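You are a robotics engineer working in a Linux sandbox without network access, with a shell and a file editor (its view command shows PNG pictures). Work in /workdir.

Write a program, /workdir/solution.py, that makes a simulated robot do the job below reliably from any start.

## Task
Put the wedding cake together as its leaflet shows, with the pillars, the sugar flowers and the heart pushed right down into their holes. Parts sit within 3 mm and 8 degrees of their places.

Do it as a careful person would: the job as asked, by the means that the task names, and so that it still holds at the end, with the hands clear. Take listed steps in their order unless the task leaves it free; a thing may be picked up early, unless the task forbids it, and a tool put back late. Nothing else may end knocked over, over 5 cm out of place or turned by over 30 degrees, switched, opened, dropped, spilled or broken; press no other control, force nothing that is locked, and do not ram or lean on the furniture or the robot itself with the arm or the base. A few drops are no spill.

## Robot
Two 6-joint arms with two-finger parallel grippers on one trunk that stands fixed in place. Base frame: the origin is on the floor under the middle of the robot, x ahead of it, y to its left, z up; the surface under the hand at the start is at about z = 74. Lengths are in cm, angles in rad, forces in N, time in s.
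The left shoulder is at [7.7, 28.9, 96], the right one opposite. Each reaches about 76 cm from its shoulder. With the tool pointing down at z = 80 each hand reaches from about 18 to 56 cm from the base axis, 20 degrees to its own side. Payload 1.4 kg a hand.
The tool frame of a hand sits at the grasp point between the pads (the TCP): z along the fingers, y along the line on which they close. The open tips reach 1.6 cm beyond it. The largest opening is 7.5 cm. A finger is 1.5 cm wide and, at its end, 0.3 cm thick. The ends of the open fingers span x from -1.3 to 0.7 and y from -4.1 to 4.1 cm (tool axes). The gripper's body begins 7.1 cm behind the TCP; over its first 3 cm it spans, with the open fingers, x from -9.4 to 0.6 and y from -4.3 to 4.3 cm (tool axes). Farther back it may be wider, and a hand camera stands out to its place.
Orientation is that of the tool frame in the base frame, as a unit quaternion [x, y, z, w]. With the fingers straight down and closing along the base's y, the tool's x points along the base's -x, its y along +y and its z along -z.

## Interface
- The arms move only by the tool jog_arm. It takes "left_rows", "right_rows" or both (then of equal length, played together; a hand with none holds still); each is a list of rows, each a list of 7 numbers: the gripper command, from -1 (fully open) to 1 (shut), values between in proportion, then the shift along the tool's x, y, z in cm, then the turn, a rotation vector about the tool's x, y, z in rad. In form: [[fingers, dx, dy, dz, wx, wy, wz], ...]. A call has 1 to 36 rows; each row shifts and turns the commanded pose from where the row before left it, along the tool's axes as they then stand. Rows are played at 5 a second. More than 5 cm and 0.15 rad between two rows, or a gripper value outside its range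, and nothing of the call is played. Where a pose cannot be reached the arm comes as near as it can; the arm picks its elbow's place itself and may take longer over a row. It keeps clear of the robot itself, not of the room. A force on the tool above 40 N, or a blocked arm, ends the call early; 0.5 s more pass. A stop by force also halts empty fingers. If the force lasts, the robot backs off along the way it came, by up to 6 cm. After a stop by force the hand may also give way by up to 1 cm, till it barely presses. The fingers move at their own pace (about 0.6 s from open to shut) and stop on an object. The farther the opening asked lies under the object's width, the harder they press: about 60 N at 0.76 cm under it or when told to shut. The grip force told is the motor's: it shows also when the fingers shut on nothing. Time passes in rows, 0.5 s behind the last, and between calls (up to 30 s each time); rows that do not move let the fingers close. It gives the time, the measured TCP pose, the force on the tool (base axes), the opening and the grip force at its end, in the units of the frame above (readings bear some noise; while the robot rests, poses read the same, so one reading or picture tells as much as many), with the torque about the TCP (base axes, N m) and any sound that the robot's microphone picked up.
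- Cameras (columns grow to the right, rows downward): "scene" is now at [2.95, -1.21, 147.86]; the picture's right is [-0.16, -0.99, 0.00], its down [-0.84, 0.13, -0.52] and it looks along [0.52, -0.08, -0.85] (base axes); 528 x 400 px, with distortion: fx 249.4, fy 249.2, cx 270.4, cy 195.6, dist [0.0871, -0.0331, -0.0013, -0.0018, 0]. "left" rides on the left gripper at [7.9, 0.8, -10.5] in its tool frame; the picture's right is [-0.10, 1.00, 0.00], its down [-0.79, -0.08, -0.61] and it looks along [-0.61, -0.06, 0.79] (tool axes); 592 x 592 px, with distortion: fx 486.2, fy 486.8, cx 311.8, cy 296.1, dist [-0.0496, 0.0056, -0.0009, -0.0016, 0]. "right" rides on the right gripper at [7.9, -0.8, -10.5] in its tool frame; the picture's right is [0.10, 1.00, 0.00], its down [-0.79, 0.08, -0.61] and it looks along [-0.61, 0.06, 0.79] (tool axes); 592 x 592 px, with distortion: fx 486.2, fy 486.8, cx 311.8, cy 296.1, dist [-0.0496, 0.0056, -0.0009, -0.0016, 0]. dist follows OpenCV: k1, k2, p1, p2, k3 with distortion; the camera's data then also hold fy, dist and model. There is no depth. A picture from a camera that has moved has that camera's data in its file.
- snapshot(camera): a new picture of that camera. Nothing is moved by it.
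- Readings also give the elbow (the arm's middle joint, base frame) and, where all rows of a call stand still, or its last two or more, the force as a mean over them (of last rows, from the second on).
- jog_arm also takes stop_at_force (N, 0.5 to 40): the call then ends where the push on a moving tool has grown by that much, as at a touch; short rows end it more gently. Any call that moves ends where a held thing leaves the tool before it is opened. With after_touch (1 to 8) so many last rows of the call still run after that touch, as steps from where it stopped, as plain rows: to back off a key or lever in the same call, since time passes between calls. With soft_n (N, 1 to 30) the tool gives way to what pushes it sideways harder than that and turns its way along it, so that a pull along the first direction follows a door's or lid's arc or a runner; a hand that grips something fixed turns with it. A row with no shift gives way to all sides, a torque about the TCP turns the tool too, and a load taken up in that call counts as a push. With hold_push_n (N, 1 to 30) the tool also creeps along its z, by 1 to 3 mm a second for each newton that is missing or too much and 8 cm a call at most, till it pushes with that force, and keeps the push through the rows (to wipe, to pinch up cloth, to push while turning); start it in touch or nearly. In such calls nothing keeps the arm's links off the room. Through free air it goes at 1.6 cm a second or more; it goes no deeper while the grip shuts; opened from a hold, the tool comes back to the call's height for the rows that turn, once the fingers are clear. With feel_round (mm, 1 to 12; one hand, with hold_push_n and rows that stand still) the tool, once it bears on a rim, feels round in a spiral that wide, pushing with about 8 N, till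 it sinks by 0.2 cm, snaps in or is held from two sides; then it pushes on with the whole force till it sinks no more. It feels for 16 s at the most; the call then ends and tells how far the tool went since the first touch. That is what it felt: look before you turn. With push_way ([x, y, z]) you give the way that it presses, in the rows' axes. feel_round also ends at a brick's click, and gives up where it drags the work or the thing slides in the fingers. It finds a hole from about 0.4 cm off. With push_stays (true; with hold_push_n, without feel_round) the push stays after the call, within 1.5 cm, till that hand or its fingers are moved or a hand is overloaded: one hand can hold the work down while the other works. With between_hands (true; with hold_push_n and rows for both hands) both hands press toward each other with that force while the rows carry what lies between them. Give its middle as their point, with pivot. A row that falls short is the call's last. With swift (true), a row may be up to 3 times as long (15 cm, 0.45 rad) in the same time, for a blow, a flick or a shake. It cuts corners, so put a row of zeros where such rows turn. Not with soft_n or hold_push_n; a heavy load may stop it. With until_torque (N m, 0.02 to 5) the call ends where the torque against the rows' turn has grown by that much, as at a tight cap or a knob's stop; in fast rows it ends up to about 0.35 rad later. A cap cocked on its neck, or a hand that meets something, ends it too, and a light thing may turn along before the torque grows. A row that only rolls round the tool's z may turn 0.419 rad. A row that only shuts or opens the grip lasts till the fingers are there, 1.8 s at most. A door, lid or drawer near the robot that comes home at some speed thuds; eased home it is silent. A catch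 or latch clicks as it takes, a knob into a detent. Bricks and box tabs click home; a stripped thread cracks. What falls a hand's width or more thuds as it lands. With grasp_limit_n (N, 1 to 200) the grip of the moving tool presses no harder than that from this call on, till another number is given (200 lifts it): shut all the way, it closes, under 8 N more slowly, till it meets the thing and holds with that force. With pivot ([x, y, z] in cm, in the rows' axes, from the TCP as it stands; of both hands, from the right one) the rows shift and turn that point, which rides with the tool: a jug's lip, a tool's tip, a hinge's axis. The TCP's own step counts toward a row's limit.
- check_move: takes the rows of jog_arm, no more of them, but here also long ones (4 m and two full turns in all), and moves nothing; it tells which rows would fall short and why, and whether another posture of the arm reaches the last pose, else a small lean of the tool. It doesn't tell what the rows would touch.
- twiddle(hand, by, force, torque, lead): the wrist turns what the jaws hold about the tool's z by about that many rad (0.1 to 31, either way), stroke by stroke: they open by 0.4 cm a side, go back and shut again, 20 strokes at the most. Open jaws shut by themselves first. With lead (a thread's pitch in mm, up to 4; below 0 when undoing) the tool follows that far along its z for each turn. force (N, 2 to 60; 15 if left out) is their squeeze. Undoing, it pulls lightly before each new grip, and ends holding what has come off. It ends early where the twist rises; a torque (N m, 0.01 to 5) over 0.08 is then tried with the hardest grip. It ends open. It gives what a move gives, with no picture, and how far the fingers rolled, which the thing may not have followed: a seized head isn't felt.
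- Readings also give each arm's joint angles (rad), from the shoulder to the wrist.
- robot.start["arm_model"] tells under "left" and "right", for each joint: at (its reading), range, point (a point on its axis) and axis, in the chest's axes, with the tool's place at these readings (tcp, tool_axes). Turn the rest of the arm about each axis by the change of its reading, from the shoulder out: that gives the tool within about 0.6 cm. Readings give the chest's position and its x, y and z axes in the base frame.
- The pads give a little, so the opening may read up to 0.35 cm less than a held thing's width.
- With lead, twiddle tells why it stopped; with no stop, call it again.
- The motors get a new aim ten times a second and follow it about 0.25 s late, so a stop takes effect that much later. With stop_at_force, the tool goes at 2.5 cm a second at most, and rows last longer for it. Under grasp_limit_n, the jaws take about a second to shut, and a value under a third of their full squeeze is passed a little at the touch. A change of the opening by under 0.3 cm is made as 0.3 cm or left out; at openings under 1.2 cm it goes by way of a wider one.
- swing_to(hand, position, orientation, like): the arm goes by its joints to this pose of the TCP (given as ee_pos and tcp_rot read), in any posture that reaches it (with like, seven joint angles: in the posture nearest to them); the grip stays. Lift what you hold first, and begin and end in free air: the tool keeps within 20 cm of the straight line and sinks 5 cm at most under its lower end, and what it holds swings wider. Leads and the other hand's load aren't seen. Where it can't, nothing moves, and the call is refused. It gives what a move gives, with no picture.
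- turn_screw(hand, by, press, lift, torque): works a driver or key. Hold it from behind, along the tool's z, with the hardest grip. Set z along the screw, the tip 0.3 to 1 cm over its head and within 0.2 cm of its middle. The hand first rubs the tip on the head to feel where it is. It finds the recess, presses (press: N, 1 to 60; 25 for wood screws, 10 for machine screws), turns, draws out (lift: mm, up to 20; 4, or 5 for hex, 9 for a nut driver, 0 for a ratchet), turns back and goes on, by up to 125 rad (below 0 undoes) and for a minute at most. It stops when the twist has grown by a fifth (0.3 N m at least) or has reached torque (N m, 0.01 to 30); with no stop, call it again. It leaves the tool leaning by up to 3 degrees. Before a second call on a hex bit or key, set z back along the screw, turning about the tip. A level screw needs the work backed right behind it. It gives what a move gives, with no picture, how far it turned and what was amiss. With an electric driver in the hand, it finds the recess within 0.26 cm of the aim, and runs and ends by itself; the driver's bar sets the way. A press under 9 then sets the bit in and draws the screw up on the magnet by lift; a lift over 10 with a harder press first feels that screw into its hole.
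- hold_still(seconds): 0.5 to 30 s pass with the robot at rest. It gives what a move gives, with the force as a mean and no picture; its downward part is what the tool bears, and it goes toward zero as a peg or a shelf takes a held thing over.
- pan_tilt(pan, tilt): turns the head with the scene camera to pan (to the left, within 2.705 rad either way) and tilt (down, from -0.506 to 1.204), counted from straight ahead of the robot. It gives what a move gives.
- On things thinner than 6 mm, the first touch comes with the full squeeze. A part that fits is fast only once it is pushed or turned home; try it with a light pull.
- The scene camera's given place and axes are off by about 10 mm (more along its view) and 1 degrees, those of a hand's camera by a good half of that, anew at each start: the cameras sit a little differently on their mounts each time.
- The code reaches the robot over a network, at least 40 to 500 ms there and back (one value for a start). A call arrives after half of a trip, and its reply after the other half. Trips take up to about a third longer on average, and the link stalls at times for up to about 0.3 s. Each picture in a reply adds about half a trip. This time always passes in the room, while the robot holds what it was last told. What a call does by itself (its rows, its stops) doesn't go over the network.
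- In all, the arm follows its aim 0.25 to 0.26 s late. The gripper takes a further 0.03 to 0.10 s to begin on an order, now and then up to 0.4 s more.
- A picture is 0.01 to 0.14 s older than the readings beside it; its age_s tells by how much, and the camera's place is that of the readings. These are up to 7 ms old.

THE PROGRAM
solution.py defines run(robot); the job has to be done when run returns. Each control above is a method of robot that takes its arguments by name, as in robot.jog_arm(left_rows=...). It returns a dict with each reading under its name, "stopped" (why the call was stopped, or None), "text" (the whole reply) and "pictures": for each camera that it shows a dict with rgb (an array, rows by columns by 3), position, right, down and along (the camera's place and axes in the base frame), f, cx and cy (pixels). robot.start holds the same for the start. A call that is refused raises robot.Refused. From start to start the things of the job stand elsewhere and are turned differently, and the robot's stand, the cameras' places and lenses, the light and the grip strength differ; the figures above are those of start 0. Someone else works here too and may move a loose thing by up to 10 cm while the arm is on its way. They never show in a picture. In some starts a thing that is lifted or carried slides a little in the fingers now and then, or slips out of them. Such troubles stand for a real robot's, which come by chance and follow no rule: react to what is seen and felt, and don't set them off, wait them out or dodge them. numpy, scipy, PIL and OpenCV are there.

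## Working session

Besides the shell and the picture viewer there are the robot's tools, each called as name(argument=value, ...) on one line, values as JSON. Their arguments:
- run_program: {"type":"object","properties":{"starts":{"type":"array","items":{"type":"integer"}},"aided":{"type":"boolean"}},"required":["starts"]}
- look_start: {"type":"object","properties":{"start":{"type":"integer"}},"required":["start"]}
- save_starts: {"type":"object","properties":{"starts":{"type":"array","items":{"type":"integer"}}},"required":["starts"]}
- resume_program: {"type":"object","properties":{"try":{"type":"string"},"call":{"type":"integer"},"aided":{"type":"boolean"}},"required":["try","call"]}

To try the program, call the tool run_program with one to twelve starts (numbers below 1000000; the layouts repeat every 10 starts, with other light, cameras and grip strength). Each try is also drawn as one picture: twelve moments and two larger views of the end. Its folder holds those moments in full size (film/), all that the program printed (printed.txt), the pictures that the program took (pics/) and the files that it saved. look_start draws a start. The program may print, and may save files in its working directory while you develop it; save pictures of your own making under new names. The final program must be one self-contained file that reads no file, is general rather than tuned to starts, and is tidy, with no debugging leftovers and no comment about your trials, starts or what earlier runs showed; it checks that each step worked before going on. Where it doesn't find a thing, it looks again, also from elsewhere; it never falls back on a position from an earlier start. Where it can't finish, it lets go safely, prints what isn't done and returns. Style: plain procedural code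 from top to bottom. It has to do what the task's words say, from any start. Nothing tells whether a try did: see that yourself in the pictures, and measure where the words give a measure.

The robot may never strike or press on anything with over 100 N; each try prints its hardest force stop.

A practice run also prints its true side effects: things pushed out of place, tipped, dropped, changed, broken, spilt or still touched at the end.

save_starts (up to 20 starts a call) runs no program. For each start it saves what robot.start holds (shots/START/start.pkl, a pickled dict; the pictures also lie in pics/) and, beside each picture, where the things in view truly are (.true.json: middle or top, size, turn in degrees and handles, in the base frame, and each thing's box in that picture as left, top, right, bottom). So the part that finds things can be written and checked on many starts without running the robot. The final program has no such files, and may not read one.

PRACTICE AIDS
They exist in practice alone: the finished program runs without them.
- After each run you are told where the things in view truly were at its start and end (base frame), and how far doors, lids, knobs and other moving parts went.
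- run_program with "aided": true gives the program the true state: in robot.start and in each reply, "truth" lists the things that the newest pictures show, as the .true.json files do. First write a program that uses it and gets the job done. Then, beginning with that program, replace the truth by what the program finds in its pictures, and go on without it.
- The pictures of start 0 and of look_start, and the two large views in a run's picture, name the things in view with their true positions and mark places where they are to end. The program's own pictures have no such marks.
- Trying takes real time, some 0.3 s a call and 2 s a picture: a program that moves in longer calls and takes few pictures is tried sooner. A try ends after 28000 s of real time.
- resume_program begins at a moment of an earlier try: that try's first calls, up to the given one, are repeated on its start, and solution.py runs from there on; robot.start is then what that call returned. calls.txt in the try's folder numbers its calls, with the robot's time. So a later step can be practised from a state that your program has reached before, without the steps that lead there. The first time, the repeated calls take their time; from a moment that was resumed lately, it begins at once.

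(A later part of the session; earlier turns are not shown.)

```bash
cd /workdir; ls; ls dev; wc -l dev/*.py; cat mk; cat dev/o
```

```text
__pycache__
dev
mk
mont.py
pics
runs
shots
solution.py
start0
v
c15_parts.py
c1_kin.py
c2_move.py
c3_cal.py
c4_plan.py
c5_grasp.py
e11.py
e12.py
o
off.py
old
x_dev.py
z_end.py
   33 dev/c15_parts.py
  155 dev/c1_kin.py
  177 dev/c2_move.py
  126 dev/c3_cal.py
  135 dev/c4_plan.py
   51 dev/c5_grasp.py
   16 dev/e11.py
   16 dev/e12.py
   21 dev/off.py
   62 dev/x_dev.py
    4 dev/z_end.py
  796 total
#!/bin/bash
cd /workdir; cat dev/c1_kin.py dev/c15_parts.py $(ls dev/c[2-9]*_*.py | sort) dev/x_dev.py "$@" dev/z_end.py > /workdir/solution.py; python3 -m py_compile solution.py; rm -f v/a.png
#!/bin/bash
cd /workdir; python3 -c "exec(open('/workdir/dev/off.py').read().replace('os.path.dirname(os.path.abspath(__file__))','\"/workdir/dev\"'));import sys;exec(sys.stdin.read())"
```

View /workdir/v/a.png

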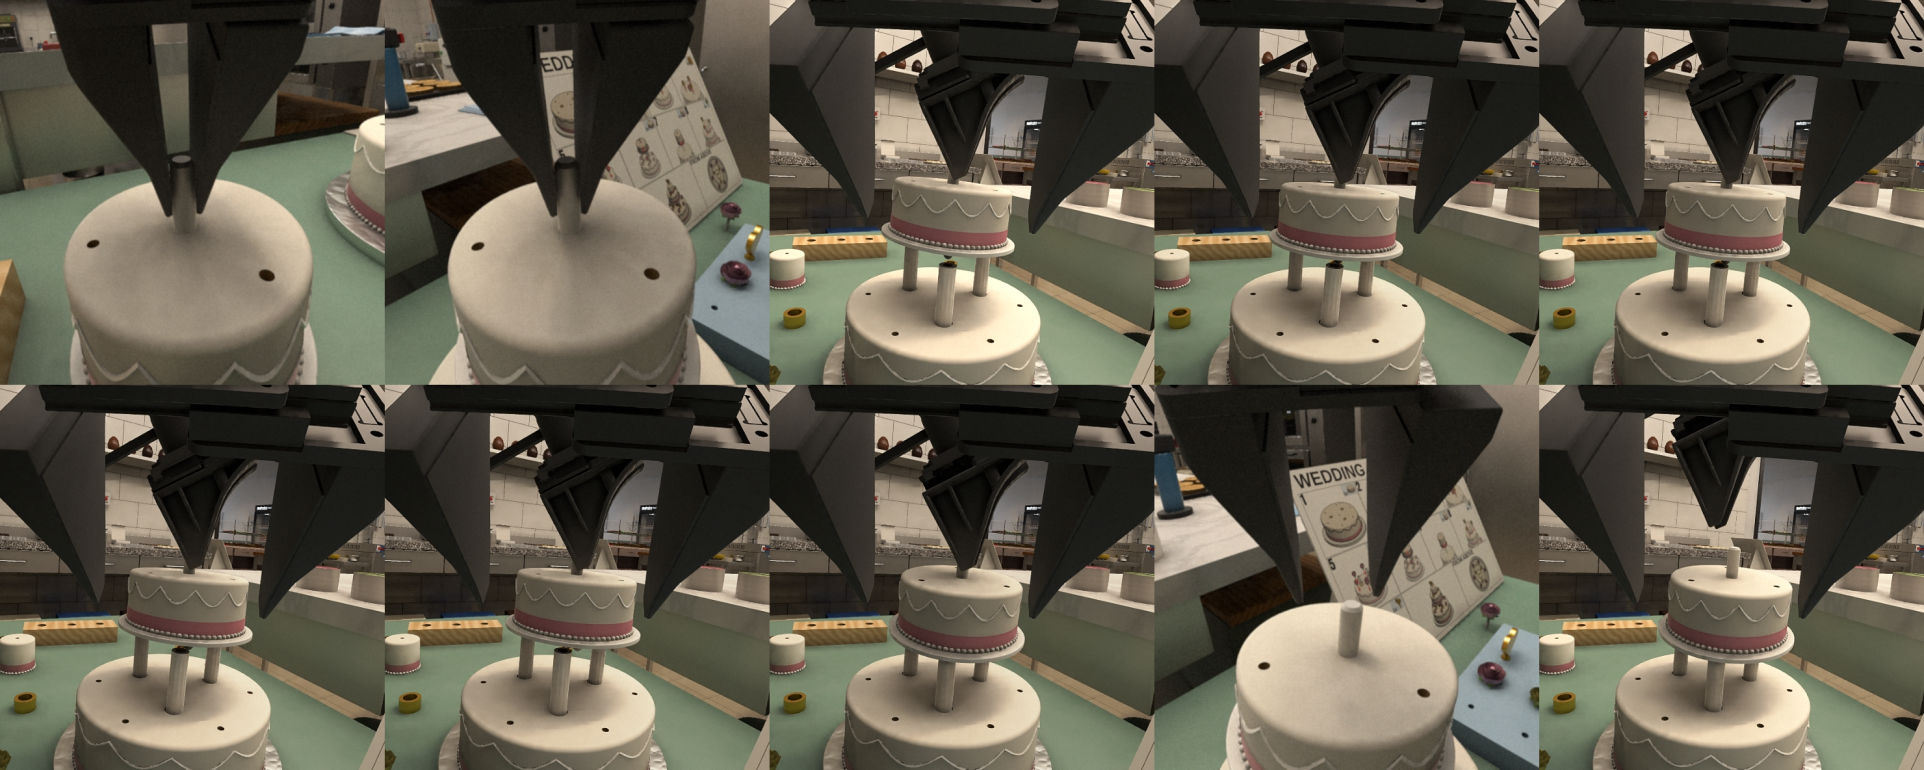

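```bash
cd /workdir; cat dev/c1_kin.py dev/c15_parts.py dev/c2_move.py
```

```text
from types import SimpleNamespace as Record

import cv2
import numpy as np
from scipy.optimize import least_squares
from scipy.spatial.transform import Rotation

# Lengths are in cm, angles in rad, forces in N.

HANDS = ("left", "right")
UP = np.array([0.0, 0.0, 1.0])
TABLE_Z = 74.0

# The arm: shoulder offset, upper arm, forearm, wrist link, and the TCP as seen from the wrist.
SHOULDER, UPPER_ARM, FOREARM, WRIST = 2.0, 26.4, 25.225, 7.4
TOOL = np.array([4.4, 0.0, 16.63])
ELBOW_BEND = 0.2402
JOINT_LOW = np.array([-2.4, -1.535, 0.0, -1.296, -1.536, -2.059])
JOINT_HIGH = np.array([2.4, 2.059, 2.814, 1.776, 1.536, 2.059])
STIFFNESS = np.array([80.0, 80.0, 80.0, 10.0, 10.0, 10.0])
FRICTION = np.array([0.006, 0.017, 0.010, 0.014, 0.014, 0.012])  # how far a joint trails its command
FINGERTIP = np.array([0.48, 3.97, 1.6])

# The errors that calibration finds for each arm: name, count and expected size.
ERRORS = (("cam_shift", [0.7] * 3), ("cam_turn", [0.01] * 3), ("zero", [0.035] * 6),
          ("sag", [1e-6, 0.003, 0.004, 0.006, 0.006, 1e-6]), ("play", [0.001] * 6),
          ("base_shift", [0.25] * 3), ("base_turn", [0.004] * 2))
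ERROR_SIZE = np.concatenate([size for _, size in ERRORS])
USUAL_PLAY = np.array([0.0024, 0.0014, 0.0006, 0.0009, 0.001, 0.002])


def unit(v):
    v = np.asarray(v, float)
    return v / np.maximum(np.linalg.norm(v, axis=-1, keepdims=True), 1e-9)


def norm(v):
    return np.linalg.norm(v, axis=-1)


def turn(axis, angle):
    """Rotation matrices about the x (0), y (1) or z (2) axis."""
    angle = np.asarray(angle, float)
    i, j = (axis + 1) % 3, (axis + 2) % 3
    m = np.zeros(angle.shape + (3, 3))
    m[..., axis, axis] = 1
    m[..., i, i] = m[..., j, j] = np.cos(angle)
    m[..., j, i] = np.sin(angle)
    m[..., i, j] = -m[..., j, i]
    return m


def rotation(vector):
    return Rotation.from_rotvec(vector).as_matrix()


def rotvec(matrix):
    return Rotation.from_matrix(matrix).as_rotvec()


def apply(matrices, vectors):
    return (matrices @ np.asarray(vectors, float)[..., None])[..., 0]


def leaning(heading, lean, roll=0.0):
    """The tool pointing down, tipped by `lean` toward the compass direction `heading`."""
    return turn(2, heading) @ turn(1, np.pi - np.asarray(lean)) @ turn(2, roll)


def chain(arm, q):
    """Nominal tool pose, joint points and joint axes for joint angles q (..., 6)."""
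    r1 = turn(2, q[..., 0])
    r2 = r1 @ turn(1, q[..., 1])
    r3 = r2 @ turn(1, q[..., 2])
    r4 = r3 @ turn(1, q[..., 3])
    rot = r4 @ turn(0, q[..., 4]) @ turn(2, q[..., 5])
    shoulder = arm.base + SHOULDER * r1[..., 0]
    elbow = shoulder + UPPER_ARM * r2[..., 2]
    knuckle = elbow + FOREARM * r3[..., 2]
    wrist = knuckle + WRIST * r4[..., 2]
    points = np.stack([arm.base + 0 * wrist, shoulder, elbow, knuckle, wrist, wrist], -2)
    axes = np.stack([r1[..., 2], r1[..., 1], r1[..., 1], r1[..., 1], r4[..., 0], rot[..., 2]], -2)
    return wrist + rot @ TOOL, rot, points, axes


def nominal_joints(arm, pos, rot):
    """Joint angles for nominal tool poses; NaN where the arm is too short."""
    w = pos - rot @ TOOL - arm.base
    q0 = np.arctan2(w[..., 1], w[..., 0])
    m = turn(2, -q0) @ rot
    pitch = (np.arctan2(m[..., 0, 2], m[..., 2, 2]) + 1) % (2 * np.pi) - 1
    r = np.hypot(w[..., 0], w[..., 1]) - SHOULDER - WRIST * np.sin(pitch)
    z = w[..., 2] - WRIST * np.cos(pitch)
    c = (r * r + z * z - UPPER_ARM ** 2 - FOREARM ** 2) / (2 * UPPER_ARM * FOREARM)
    q2 = np.where(np.abs(c) <= 1.003, np.arccos(np.clip(c, -1, 1)), np.nan)
    q1 = np.arctan2(r, z) - np.arctan2(FOREARM * np.sin(q2), UPPER_ARM + FOREARM * np.cos(q2))
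    return np.stack([q0, q1, q2, pitch - q1 - q2, np.arcsin(np.clip(-m[..., 1, 2], -1, 1)),
                     np.arctan2(m[..., 1, 0], m[..., 1, 1])], -1)


def joint_room(q):
    """How far the nearest joint is from its limit; negative out of reach."""
    return np.nan_to_num(np.minimum(q - JOINT_LOW, JOINT_HIGH - q).min(-1), nan=-9.0)


def weight_torque(points, axes, middle, weight):
    """The torque (N m) on each joint from a weight that hangs at `middle`."""
    lever = middle[..., None, :] - points
    return 0.01 * weight * (lever[..., 0] * axes[..., 1] - lever[..., 1] * axes[..., 0])


def gravity_torque(arm, q):
    pos, rot, points, axes = chain(arm, q)
    middles = [(points[..., i, :] + points[..., i + 1, :]) / 2 for i in (1, 2, 3)]
    middles += [points[..., 4, :] + reach * rot[..., 2] for reach in (1.0, 6.5)] + [pos]
    return sum((np.arange(6) <= link + 1) * weight_torque(points, axes, middle, weight)
               for link, (weight, middle) in enumerate(zip((12.8, 8.8, 4.4, 3.4, 7.8, arm.weight), middles)))


def set_errors(arm, values):
    arm.errors = values
    parts = np.split(values, np.cumsum([len(size) for _, size in ERRORS])[:-1])
    for (name, _), part in zip(ERRORS, parts):
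        setattr(arm, name, part)
    arm.base_rot = rotation([*arm.base_turn, 0])
    arm.cam_pos = arm.mount_pos + arm.cam_shift
    arm.cam_rot = arm.mount_rot @ rotation(arm.cam_turn)


def true_pose(arm, q, heading=0.0, torque=None):
    """Where the tool really is at motor readings q, after the joints last moved by `heading`."""
    torque = gravity_torque(arm, q) if torque is None else torque
    pos, rot = chain(arm, q + arm.zero + arm.sag * torque - (USUAL_PLAY + arm.play) * heading)[:2]
    return arm.base + arm.base_shift + (pos - arm.base) @ arm.base_rot.T, arm.base_rot @ rot


def joints_for(arm, pos, rot):
    """The motor readings at which the tool really has this pose."""
    pos = arm.base + (pos - arm.base - arm.base_shift) @ arm.base_rot
    q = nominal_joints(arm, pos, arm.base_rot.T @ rot) - arm.zero
    return q - arm.sag * gravity_torque(arm, q)


def make_arm(start, hand):
    side = 1 if hand == "left" else -1
    along = unit([-0.609, -0.0597 * side, 0.791])
    right = unit(np.cross(np.cross(along, [-0.0977 * side, 0.9952, 0]), along))
    first, second = start["arm_model"][hand]["point"][:2]
    arm = Record(name=hand, side=side, base=np.array([*first[:2], second[2]]) + start["chest position"],
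                 mount_pos=np.array([7.92, 0.79 * side, -10.47]),
                 mount_rot=np.column_stack([right, np.cross(along, right), along]),
                 q=None, heading=np.zeros(6), grip=-1.0, sights=[], tips=None, load=None, weight=0.0,
                 stiction=FRICTION.copy())
    set_errors(arm, np.zeros(len(ERROR_SIZE)))
    return arm


# ---------------------------------------------------------------- the parts

def part_kind(name, count, shape, grip, width, depth, squeeze, lean, symmetry=0):
    """shape: cylinders (from, to, radius) above the foot, the last of which is gripped, at height `grip`.

    depth: how far it goes into or over its place; lean: the least, best and greatest lean of the hand on it.
    """
    return Record(name=name, count=count, shape=shape, grip=grip, width=width, depth=depth, squeeze=squeeze,
                  lean=lean, symmetry=symmetry)


LARGE_ROSE = part_kind("large rose", 1, ((0, 2.4, 0.25), (2.4, 5.3, 1.9)), 3.9, 3.8, 2.4, 40, (-0.3, 0.45, 1.2))
ROSE = part_kind("rose", 6, ((0, 2.4, 0.25), (2.4, 4.4, 1.35)), 3.45, 2.7, 2.4, 40, (-0.3, 0.45, 1.2))
BUD = part_kind("rosebud", 3, ((0, 2.4, 0.25), (2.4, 4.1, 1.15)), 3.25, 2.3, 2.4, 40, (-0.3, 0.6, 1.3))
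HEART = part_kind("heart", 1, ((0, 2.6, 0.3), (2.6, 5.6, 2.1)), 4.6, 4.1, 1.6, 30, (0.1, 0.6, 1.2), 2)
PILLAR = part_kind("pillar", 3, ((0, 12.5, 0.8),), 9.6, 1.6, 7.0, 40, (0.1, 0.45, 1.3))
COLLAR = part_kind("collar", 3, ((0, 1.6, 1.35),), 1.15, 2.7, 3.5, 25, (0.3, 0.55, 0.9))
MIDDLE_TIER = part_kind("middle tier", 1, ((0, 1.0, 5.0), (1.0, 1.4, 6.9), (1.4, 6.7, 6.1), (6.7, 9.5, 0.6)),
                        8.0, 1.2, 1.0, 11, (0.1, 0.5, 0.95), 3)
TOP_TIER = part_kind("top tier", 1, ((0, 5.2, 2.6),), 3.7, 5.0, 2.8, 4, (0.1, 0.5, 1.0))
PINCH = np.array([0.0, 0.0, 0.7])  # the point between the pads at which parts are held


def make_thing(kind, foot, axis=UP, yaw=0.0):
    return Record(kind=kind, foot=np.array(foot, float), axis=unit(axis), yaw=yaw, seat=None, misses=0)


def tipped_to(axis):
    """The least rotation that takes the vertical to this axis."""
    hinge = np.cross(UP, axis)
    return rotation((unit(hinge) if norm(hinge) > 1e-6 else np.array([1.0, 0, 0])) * np.arctan2(norm(hinge), axis[2]))


# ---------------------------------------------------------------- moving and looking

def take_readings(world, reply):
    world.reply = reply
    for arm in world.arms.values():
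        q = nominal_joints(arm, np.array(reply[arm.name + "_ee_pos"]),
                           Rotation.from_quat(reply[arm.name + "_tcp_rot"]).as_matrix())
        if arm.q is not None:
            arm.heading = np.where(np.abs(q - arm.q) > 0.004, np.sign(q - arm.q), arm.heading)
        arm.q = q
        arm.pos, arm.rot = true_pose(arm, q, arm.heading)
        arm.gap = reply[arm.name + "_finger_gap"]
        arm.force = np.array(reply[arm.name + "_force"])


def rows_through(arm, aims, grip):
    """Rows for jog_arm that lead the commanded pose through these joint angles."""
    pos, rot = chain(arm, np.vstack([arm.aim, aims]))[:2]
    back = rot[:-1].transpose(0, 2, 1)
    steps = np.hstack([apply(back, np.diff(pos, axis=0)), rotvec(back @ rot[1:])])
    return [[float(grip), *map(float, step)] for step in steps]


def effort(arm, way):
    """The length of each step of a way through joint angles, in rows at full speed."""
    pos, rot = chain(arm, way)[:2]
    turns = np.arccos(np.clip(((rot[..., :-1, :, :] * rot[..., 1:, :, :]).sum((-1, -2)) - 1) / 2, -1, 1))
    return np.maximum(norm(np.diff(pos, axis=-2)) / 4.8, turns / 0.145)


def spaced(arm, start, aims, longest=1.0):
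    """The way from `start` through the joint angles, cut into steps of at most so many rows."""
    out = []
    for aim in aims:
        count = int(8 * effort(arm, np.linspace(start, aim, 9)).max() / longest) + 1
        out.extend(np.linspace(start, aim, count + 1)[1:])
        start = aim
    return np.array(out)


def take_over(world, arm):
    """Make the arm's present pose its commanded one, which is unknown at first and after a stop."""
    arm.aim = arm.q
    pos, rot = chain(arm, arm.q)[:2]
    try:
        take_readings(world, world.robot.swing_to(hand=arm.name, position=pos.tolist(),
                                                  orientation=Rotation.from_matrix(rot).as_quat().tolist()))
    except world.robot.Refused:
        pass


def play(world, arm, aims, **options):
    """Command the joint angles, one in each row. Tells whether all of them were played."""
    aims = np.clip(aims, JOINT_LOW + 0.005, JOINT_HIGH - 0.005)
    if arm.weight:
        pos, _, points, axes = chain(arm, aims)
        aims = aims - weight_torque(points, axes, pos, arm.weight) / STIFFNESS
    aims = spaced(arm, arm.aim, aims)
    for first in range(0, len(aims), 36):
        part = aims[first:first + 36]
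        reply = world.robot.jog_arm(**{arm.name + "_rows": rows_through(arm, part, arm.grip)}, **options)
        arm.aim = part[-1]
        take_readings(world, reply)
        if reply["stopped"] or "out of reach" in reply["text"]:
            take_over(world, arm)
            return False
    return True


def glide(world, arm, aims, speed=0.85):
    """Ease through the joint angles, leading each joint by its friction, and come to rest."""
    way = np.vstack([arm.q, spaced(arm, arm.q, aims, 0.25)])
    gone = np.concatenate([[0], np.cumsum(effort(arm, way) + 1e-6)])
    count = np.ceil(gone[-1] / speed + 2.2)
    row = np.arange(count)
    pace = np.minimum(1, np.minimum((row + 0.6) / 2.2, (count - row - 0.4) / 3))
    q = np.column_stack([np.interp(np.cumsum(pace) / pace.sum() * gone[-1], gone, joint) for joint in way.T])
    lead = FRICTION * np.clip(np.diff(np.vstack([arm.q, q]), axis=0) / pace[:, None] / 0.003, -1, 1)
    return play(world, arm, np.vstack([q + lead, q[-1] + lead[-1], q[-1]]))


def straight_way(arm, start, goal, count):
    """Joint angles (..., count, 6) on which the tool goes straight from one posture to another."""
    (p, r), (p_goal, r_goal) = chain(arm, start)[:2], chain(arm, goal)[:2]
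    share = np.linspace(0, 1, count)[:, None]
    turns = rotvec(np.nan_to_num(np.swapaxes(r, -1, -2) @ r_goal).reshape(-1, 3, 3)).reshape(p.shape)
    steps = rotation((turns[..., None, :] * share).reshape(-1, 3)).reshape(p.shape[:-1] + (count, 3, 3))
    return nominal_joints(arm, p[..., None, :] + (p_goal - p)[..., None, :] * share, r[..., None, :, :] @ steps)


def slide(world, arm, pos, rot, speed=0.5):
    """Go straight to a pose, or as far toward it as the arm reaches."""
    goal = joints_for(arm, pos, rot)
    if joint_room(goal) < 0:
        share = np.linspace(0, 1, 12)[:, None]
        way = joints_for(arm, arm.pos + share * (pos - arm.pos), rot)
        goal = np.vstack([arm.q, way[joint_room(way) > 0]])[-1]
    way = straight_way(arm, arm.q, goal, 7)[1:]
    return glide(world, arm, np.vstack([way[joint_room(way) > 0], goal]), speed)


def levers(arm, point):
    """How far a point of the tool goes for a turn of each joint, (3, 6)."""
    pos, rot, points, axes = chain(arm, arm.q + arm.zero)
    return np.cross(axes, pos + rot @ point - points).T


def nudge(world, arm, point, target, within=0.06, height_within=0.2, tries=6):
    """Bring a point of the tool right to a target by short pulses that overcome the joints' stiction."""
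    for attempt in range(tries + 1):
        miss = target - arm.pos - arm.rot @ point
        if attempt == tries or norm(miss[:2]) < within and abs(miss[2]) < height_within:
            return miss
        lever, start, wanted = levers(arm, point), arm.q, np.zeros(6)
        if abs(miss[2]) > height_within:
            wanted[[1, 3, 4]] = np.linalg.solve(lever[:, [1, 3, 4]], miss)
        else:
            wanted[[3, 4]] = np.linalg.solve(lever[:2, [3, 4]], miss[:2])
        wanted = np.clip(wanted, -0.06, 0.06) * (np.abs(wanted) * norm(lever.T) > within / 2)
        far, way = np.abs(wanted) > 0.012, np.sign(wanted)
        play(world, arm, [start + way * arm.stiction + wanted * np.where(far, 1.2, 2.2),
                          start + wanted + far * way * arm.stiction * 0.8, start + wanted])
        short = np.clip(way * (wanted - (arm.q - start)), -0.004, 0.004)
        arm.stiction = np.clip(arm.stiction + 0.7 * short, 0.5 * FRICTION, 2.2 * FRICTION)


def set_opening(world, arm, gap, squeeze=None):
    arm.grip = float(np.clip(1 - 2 * gap / 7.5, -1, 1))
    play(world, arm, [arm.q], **({} if squeeze is None else {"grasp_limit_n": squeeze}))


def look(world, arm=None):
    """A new picture from this arm's camera, or from the head's, with the camera's corrected pose."""
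    name = arm.name if arm else "scene"
    shot = world.robot.snapshot(camera=name)["pictures"][name]
    view = Record(arm=arm, rgb=np.asarray(shot["rgb"]), dist=np.array(shot.get("dist", np.zeros(5)), float),
                  matrix=np.array([[shot["f"], 0, shot["cx"]], [0, shot.get("fy", shot["f"]), shot["cy"]], [0, 0, 1]]),
                  pos=np.array(shot["position"], float), rot=np.column_stack([shot["right"], shot["down"], shot["along"]]))
    if arm:
        rot = view.rot @ arm.mount_rot.T
        view.q = nominal_joints(arm, view.pos - rot @ arm.mount_pos, rot)
        view.heading, view.gap = arm.heading, arm.gap
        place_view(view)
    return view


def place_view(view):
    view.tool_pos, view.tool_rot = true_pose(view.arm, view.q, view.heading)
    view.pos = view.tool_pos + view.tool_rot @ view.arm.cam_pos
    view.rot = view.tool_rot @ view.arm.cam_rot


def project(view, points):
    """Pixels of base-frame points (..., 3)."""
    local = (np.asarray(points, float) - view.pos) @ view.rot
    depth = np.maximum(local[..., 2], 0.5)
    x, y = np.clip(local[..., 0] / depth, -1.6, 1.6), np.clip(local[..., 1] / depth, -1.6, 1.6)
    k1, k2, p1, p2, k3 = view.dist
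    r2 = x * x + y * y
    gain = 1 + r2 * (k1 + r2 * (k2 + r2 * k3))
    u = x * gain + 2 * p1 * x * y + p2 * (r2 + 2 * x * x)
    v = y * gain + p1 * (r2 + 2 * y * y) + 2 * p2 * x * y
    return np.stack([view.matrix[0, 0] * u + view.matrix[0, 2], view.matrix[1, 1] * v + view.matrix[1, 2]], -1)


def straighten(view, pixels):
    """Pixels as points (x, y, 1) in the camera's frame."""
    flat = cv2.undistortPoints(np.asarray(pixels, float).reshape(-1, 1, 2), view.matrix, view.dist)
    return np.hstack([flat[:, 0], np.ones((len(flat), 1))])


def on_level(view, pixels, z):
    """Where the rays through these pixels meet the level plane at height z."""
    rays = straighten(view, pixels) @ view.rot.T
    return view.pos + rays * (z - view.pos[2]) / np.minimum(rays[:, 2:], -1e-3)
```

```bash
cd /workdir; cat dev/c3_cal.py dev/c4_plan.py dev/c5_grasp.py
```

```text
# ---------------------------------------------------------------- calibrating on the bottom tier

CAKE_TOP = 82.2


def ring(radius, degrees):
    return radius * np.column_stack([np.cos(np.radians(degrees)), np.sin(np.radians(degrees)), np.zeros(len(degrees))])


# The bottom tier's holes: six for roses, three for pillars, one for the large rose.
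CAKE_HOLES = np.vstack([ring(8.1, [30, 90, 150, 210, 270, 330]), ring(4.6, [0, 120, 240]), [[0, 0, 0]]])
HOLE_WIDTHS = np.array([0.6] * 6 + [1.7] * 3 + [0.6])


def cake_holes(cake):
    return CAKE_HOLES @ turn(2, cake[2]).T + [cake[0], cake[1], CAKE_TOP]


def dark_spots(view):
    """Round dark spots on an even, lighter ground: column, row and area of each."""
    grey = cv2.GaussianBlur(view.rgb.astype(np.float32).mean(2), (0, 0), 0.8)
    ground = cv2.morphologyEx(grey, cv2.MORPH_CLOSE, np.ones((75, 75), np.uint8))
    count, labels, stats, _ = cv2.connectedComponentsWithStats((grey < 0.62 * ground).astype(np.uint8))
    spots = []
    for i in range(1, count):
        x, y, w, h, area = stats[i]
        if area < 15 or max(w, h) > 85 or area < 0.5 * w * h or min(x, y) < 6 \
                or x + w > grey.shape[1] - 6 or y + h > grey.shape[0] - 6:
            continue
        box = np.s_[y - 6:y + h + 6, x - 6:x + w + 6]
        spot = (labels[box] == i).astype(np.uint8)
        near = cv2.dilate(spot, np.ones((7, 7), np.uint8))
        around = grey[box][cv2.dilate(spot, np.ones((13, 13), np.uint8)) > near]
        level = np.median(around)
        if around.min() < 0.72 * level or level < 45 or grey[box][spot > 0].min() > 0.45 * level:
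            continue
        weight = np.clip((0.85 - grey[box] / level) / 0.4, 0, 1) * near
        rows, columns = np.mgrid[box]
        spots.append([(columns * weight).sum() / weight.sum(), (rows * weight).sum() / weight.sum(), weight.sum()])
    return np.array(spots).reshape(-1, 3)


def holes_on_level(view, z, spots=None):
    """The dark spots taken as holes in a level top at height z: pixels, places and widths."""
    spots = dark_spots(view) if spots is None else spots
    if not len(spots):
        return np.zeros((0, 2)), np.zeros((0, 3)), np.zeros(0)
    places = on_level(view, spots[:, :2], z)
    depth = (places - view.pos) @ view.rot[:, 2]
    area = spots[:, 2] * np.abs(depth) ** 3 / abs(view.pos[2] - z) / view.matrix[0, 0] ** 2
    return spots[:, :2], places, 2 * np.sqrt(area / np.pi)


def match_holes(view, holes, widths, reach):
    """Pair the picture's holes with the known ones, which may seem shifted by up to `reach`."""
    pixels, places, seen_widths = holes_on_level(view, holes[0, 2])
    unlike = 99 * (np.abs(np.log(seen_widths[:, None] / widths)) > 0.4)
    offsets = places[:, None] - holes
    slack = 0.3 + 0.28 * reach
    best, pairs = 0, (pixels[:0], np.zeros(0, int))
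    for shift in offsets[norm(offsets) + unlike < reach]:
        misses = norm(offsets - shift) + unlike
        good = misses.min(1) < slack
        score = (1.3 * slack - misses.min(1)[good]).sum()
        if score > best:
            best, pairs = score, (pixels[good], misses.argmin(1)[good])
    return pairs


def find_fingertips(views):
    """The two open fingertips, as the dark points that stay put against the bright cake."""
    grey = np.percentile([view.rgb.mean(2) for view in views], 85, axis=0).astype(np.float32)
    level = (np.median(grey[150:190, 150:450]) + np.percentile(grey[300:420], 10)) / 2
    fine = cv2.resize(grey[150:350], None, fx=4, fy=4)
    _, labels, stats, _ = cv2.connectedComponentsWithStats((fine < level).astype(np.uint8))
    tips = []
    for i in 1 + np.argsort(-stats[1:, 4])[:2]:
        rows, columns = np.nonzero(labels[:, 400:2000] == i)
        if len(rows):
            tips.append([(columns[rows < rows.min() + 12].mean() + 400.5) / 4 - 0.5, rows.min() / 4 + 149.5])
    tips = np.array(sorted(tips))
    if len(tips) < 2 or not 220 < tips[1, 0] - tips[0, 0] < 350 or abs(tips[1, 1] - tips[0, 1]) > 45:
        return None
    return straighten(views[0], tips)[:, :2]


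def calibrate(world):
    """Fit both arms' errors and the cake's place to all sights of the cake's holes so far."""
    arms = [arm for arm in world.arms.values() if arm.sights]
    data = []
    for arm in arms:
        q, heading = (np.array([getattr(sight, key) for sight in arm.sights]) for key in ("q", "heading"))
        which = np.concatenate([np.full(len(sight.holes), i) for i, sight in enumerate(arm.sights)])
        data.append((q, heading, gravity_torque(arm, q), which, np.concatenate([s.holes for s in arm.sights]),
                     np.vstack([sight.rays for sight in arm.sights])))

    def misses(values):
        out = [values[3:], (values[:3] - world.cake_guess) / [4, 4, 0.2]]
        holes = cake_holes(values[:3])
        for arm, part, (q, heading, torque, which, index, rays) in zip(arms, values[3:].reshape(len(arms), -1), data):
            set_errors(arm, part * ERROR_SIZE)
            pos, rot = true_pose(arm, q, heading, torque)
            local = (np.einsum("nji,nj->ni", rot[which], holes[index] - pos[which]) - arm.cam_pos) @ arm.cam_rot
            out.append(486 * (local[:, :2] / local[:, 2:] - rays).ravel())
            if arm.tips is not None:
                local = (FINGERTIP * [[1, -1, 1], [1, 1, 1]] - arm.cam_pos) @ arm.cam_rot
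                out.append(900 * (local[:, :2] / local[:, 2:] - arm.tips).ravel())
        return np.concatenate(out)

    first = np.concatenate([world.cake] + [arm.errors / ERROR_SIZE for arm in arms])
    fit = least_squares(misses, first, loss="soft_l1", f_scale=2.5, max_nfev=25)
    world.cake = fit.x[:3]
    left = misses(fit.x)[len(first):]
    take_readings(world, world.reply)
    return float(np.median(np.abs(left)))


def add_sight(world, view, reach):
    pixels, index = match_holes(view, cake_holes(world.cake), HOLE_WIDTHS, reach)
    if len(set(index)) == len(index) >= 5:
        view.arm.sights.append(Record(q=view.q, heading=view.heading, holes=index,
                                      rays=straighten(view, pixels)[:, :2]))
        return True
    return False


# ---------------------------------------------------------------- keeping clear

# A finger as rows of balls: z, radius and the x of each ball.
FINGER = ((1.3, 0.3, (-0.3, 0.25)), (0.5, 0.35, (-0.95, -0.3, 0.3)), (-0.5, 0.45, (-1.6, -0.7, 0.25)),
          (-1.8, 0.6, (-2.3, -1.05, 0.15)), (-3.3, 0.8, (-3.1, -1.55, 0.0)), (-5.0, 0.95, (-4.1, -2.05, 0.0)),
          (-6.5, 1.1, (-5.0, -2.5, 0.0)))
PALM = [(x, y, -8.7, 1.9) for x in (-7.8, -5.3, -2.8, -0.3) for y in (-4.3, -1.5, 1.5, 4.3)]
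MOTOR = [(-4.4, 0, -12, 3.4), (-4.4, 0, -15.5, 3.6), (-4.4, 0, -19, 3.6)]
PLATFORM = (-6.0, 0.0, 0.0, 20.0, 46.0, 0.0, 89.0)
BRACKET = [(x, 0, -12, 1.3) for x in (0.5, 3.0, 5.5)]


def hand_balls(arm, gap):
    """Balls (x, y, z, radius) that cover a hand, in its tool frame."""
    fingers = [(x, side * (gap / 2 + r), z, r) for z, r, xs in FINGER for x in xs for side in (-1, 1)]
    return np.array(fingers + PALM + MOTOR + BRACKET + [(8.6, 0.8 * arm.side, -11.4, 2.2)])


def arm_balls(arm, q, gap):
    """Middles (..., n, 3) and radii of the balls that cover the whole arm at joint angles q."""
    pos, rot = true_pose(arm, q)
    hand = hand_balls(arm, gap)
    joints = chain(arm, q + arm.zero)[2]
    links = [joints[..., i, :] * (1 - s) + joints[..., i + 1, :] * s
             for i, shares in ((3, (0.5, 1.0)), (2, (0.2, 0.4, 0.6, 0.8, 1.0)), (1, (0.3, 0.55, 0.8, 1.0)))
             for s in shares]
    middles = np.concatenate([pos[..., None, :] + hand[:, :3] @ np.swapaxes(rot, -1, -2), np.stack(links, -2)], -2)
    return middles, np.concatenate([hand[:, 3], np.full(len(links), 4.8)])


def distance_to(solids, points, flat=0.0):
    """From points (or level discs of radius `flat`) to the nearest solid.

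    A solid stands on the table: x, y, yaw, half length, half width, rounding and top.
    """
    nearest = points[..., 2] - TABLE_Z
    for x, y, yaw, length, width, rounding, top in solids:
        dx, dy, c, s = points[..., 0] - x, points[..., 1] - y, np.cos(yaw), np.sin(yaw)
        along, across = np.abs(c * dx + s * dy) - length, np.abs(c * dy - s * dx) - width
        beside = np.hypot(np.maximum(along, 0), np.maximum(across, 0)) - rounding - flat \
            + np.minimum(np.maximum(along, across), 0)
        above = points[..., 2] - top
        nearest = np.minimum(nearest, np.where((beside > 0) & (above > 0), np.hypot(beside, above), np.maximum(beside, above)))
    return nearest


def between_arms(first, second):
    """The gap between sets of balls: the first (..., n, 3), the second (m, 3)."""
    (a, a_radii), (b, b_radii) = first, second
    squares = (a * a).sum(-1)[..., None] + (b * b).sum(-1) - 2 * a @ b.T
    return (np.sqrt(np.maximum(squares, 0)) - a_radii[:, None] - b_radii).min((-1, -2))


def solids_of(world, gripped=None):
    """Everything on the table as solids, but for the piece of a thing that is to be gripped."""
    solids = [PLATFORM] + [solid for fixture in world.fixtures.values() for solid in fixture]
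    for thing in world.things:
        upright, lying = abs(thing.axis[2]), norm(thing.axis[:2])
        for low, high, radius in thing.kind.shape[:-1 if thing is gripped else None]:
            x, y, z = thing.foot + thing.axis * (low + high) / 2
            half = (high - low) / 2
            solids.append((x, y, np.arctan2(thing.axis[1], thing.axis[0]), half * lying, radius * (1 - upright),
                           radius * upright, z + half * upright + radius * lying))
    return solids


def clearance(world, arm, q, gap=None, gripped=None, loaded=True, alone=False):
    """The room around the arm and its load at joint angles q (..., 6); -9 out of reach."""
    room = np.full(q.shape[:-1], -9.0)
    good = (joint_room(q) > 0.04) & (np.nan_to_num(q[..., 2]) > 0.2)
    if good.any():
        solids = solids_of(world, gripped)
        middles, radii = arm_balls(arm, q[good], arm.gap if gap is None else gap)
        free = (distance_to(solids, middles[:, :-4]) - radii[:-4]).min(-1)
        if loaded and arm.load:
            pos, rot = true_pose(arm, q[good])
            for low, high, radius in arm.load.kind.shape:
                ball = min(radius, (high - low) / 2)
                heights = np.linspace(low + ball, high - ball, int((high - low) / 1.6) + 1)[:, None]
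                points = pos[:, None] + (arm.load.foot + heights * arm.load.axis) @ np.swapaxes(rot, -1, -2)
                free = np.minimum(free, distance_to(solids, points, radius - ball).min(-1) - ball)
        if not alone:
            other = other_arm(world, arm)
            free = np.minimum(free, between_arms((middles, radii), arm_balls(other, other.q, other.gap)) - 3.0)
        room[good] = free
    return room


def other_arm(world, arm):
    return world.arms[HANDS[arm.name == "left"]]


def find_route(world, arm, goal, margin=3.0):
    """Joint angles that lead to the goal with room to spare, a heavy load upright; None if there are none."""
    ends = np.array([arm.q, goal])
    (pos, rot), end_room = chain(arm, ends)[:2], clearance(world, arm, ends)
    stops = ends[:, None] + np.zeros((2, 400, 6))
    spread = np.linspace(0, 1, 400)[:, None]
    for end in (0, 1):
        shift = world.random.uniform([-22, -14, 0], [6, 14, 22], (400, 3)) * spread ** 0.7
        shift += (pos[1 - end] - pos[end]) * world.random.uniform(0, 0.4, (400, 1)) * spread
        tip = turn(1, world.random.uniform(-0.9, 0.2, 400) * spread[:, 0] * (arm.weight == 0))
        stops[end] = nominal_joints(arm, pos[end] + shift, rot[end] @ tip)
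    corners = np.stack([arm.q + 0 * stops[0], *stops, goal + 0 * stops[0]], 1)
    corners = corners[joint_room(corners[:, 1:3]).min(1) > 0.0]
    if arm.weight:
        ways = straight_way(arm, corners[:, :-1], corners[:, 1:], 12).reshape(len(corners), -1, 6)
    else:
        ways = np.linspace(corners[:, :-1], corners[:, 1:], 12, axis=2).reshape(len(corners), -1, 6)
    ways = ways[joint_room(ways[:, 1:]).min(1) > 0.0]
    best, route = -0.9 * margin, None
    for way in ways[np.argsort(effort(arm, ways).sum(1))]:
        way = np.vstack([arm.q, spaced(arm, arm.q, way[1:], 0.45)]) if effort(arm, way).max() > 0.45 else way
        points = chain(arm, way)[0]
        wanted = np.minimum(margin, (np.maximum(end_room, -1) - 0.3 + 0.3 * norm(points[:, None] - pos)).min(1))
        room = clearance(world, arm, way[2:])
        spare = np.where(room < np.minimum(wanted[2:], 0.8), -9, room - wanted[2:]).min()
        if spare > best:
            best, route = spare, way
        if spare > -0.3:
            break
    return route


def travel(world, arm, goal):
    """Go to the joint angles around whatever is in the way. Tells whether the arm got there."""
    route = find_route(world, arm, goal)
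    return route is not None and glide(world, arm, route, 0.5 if arm.weight else 0.9)


def park(world, arm):
    goal = np.array([0.75 * arm.side, -0.3, 1.6, 1.4, 0, 0])
    return norm(arm.q - goal) < 0.1 or travel(world, arm, goal)


# ---------------------------------------------------------------- choosing postures

HEADINGS = np.radians(np.arange(0, 360, 10.0))


def open_gap(kind):
    return min(kind.width + 1.5, 7.5)


def ease_of(q):
    """A preference for postures away from the joints' limits and from the stretched arm."""
    return np.minimum(joint_room(q), 0.3) + np.minimum(np.nan_to_num(q[..., 2]), 0.7) - 0.1 * np.nan_to_num(np.abs(q[..., 4:])).sum(-1)


def least_room(world, arm, pos, rot, steps, gripped=None):
    """The least room at many tool poses over steps of (rise, way back along the fingers, opening)."""
    room = np.full(len(pos), 9.0)
    for rise, back, gap in steps:
        live = room > -1
        q = joints_for(arm, pos[live] + rise * UP - back * rot[live, :, 2], rot[live])
        room[live] = np.minimum(room[live], clearance(world, arm, q, gap, gripped, loaded=False, alone=True))
    return room


def hold_at(kind, lean):
    """How a part lies in the tool frame when the hand leans on it by so much."""
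    axis = -np.array([np.sin(lean), 0, np.cos(lean)])
    return Record(kind=kind, axis=axis, foot=PINCH - kind.grip * axis)


def seat_postures(world, arm, hold, seat, headings=HEADINGS):
    """The tool's orientations that stand the held part upright over its seat, and how good each is."""
    kind = hold.kind
    rots = turn(2, headings) @ tipped_to(hold.axis * [-1, 1, -1]).T @ turn(1, np.pi)
    pos = seat - rots @ hold.foot
    steps = ((-kind.depth, 0, kind.width + 1), (-kind.depth / 2, 0, kind.width), (0, 0, kind.width),
             (3, 0, kind.width), (-kind.depth, 3.5, kind.width + 1))
    room = least_room(world, arm, pos, rots, steps)
    return rots, np.where(room > 0.15, np.minimum(room, 0.6) * 2 + ease_of(joints_for(arm, pos + 3 * UP, rots)), -9)


def grasp_postures(world, arm, thing, leans, headings, rise):
    """The tool's orientations for gripping a part across its axis, and how good each is."""
    kind = thing.kind
    rots = tipped_to(thing.axis) @ leaning(headings, leans)
    pos = thing.foot + kind.grip * thing.axis - rots @ PINCH
    gap = open_gap(kind)
    room = least_room(world, arm, pos, rots, ((0, 0, gap), (0, 2, gap), (0, 5, gap), (rise, 0, kind.width)), thing)
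    return rots, np.where(room > 0.0, np.minimum(room, 0.6) * 2 + ease_of(joints_for(arm, pos, rots)), -9)
```

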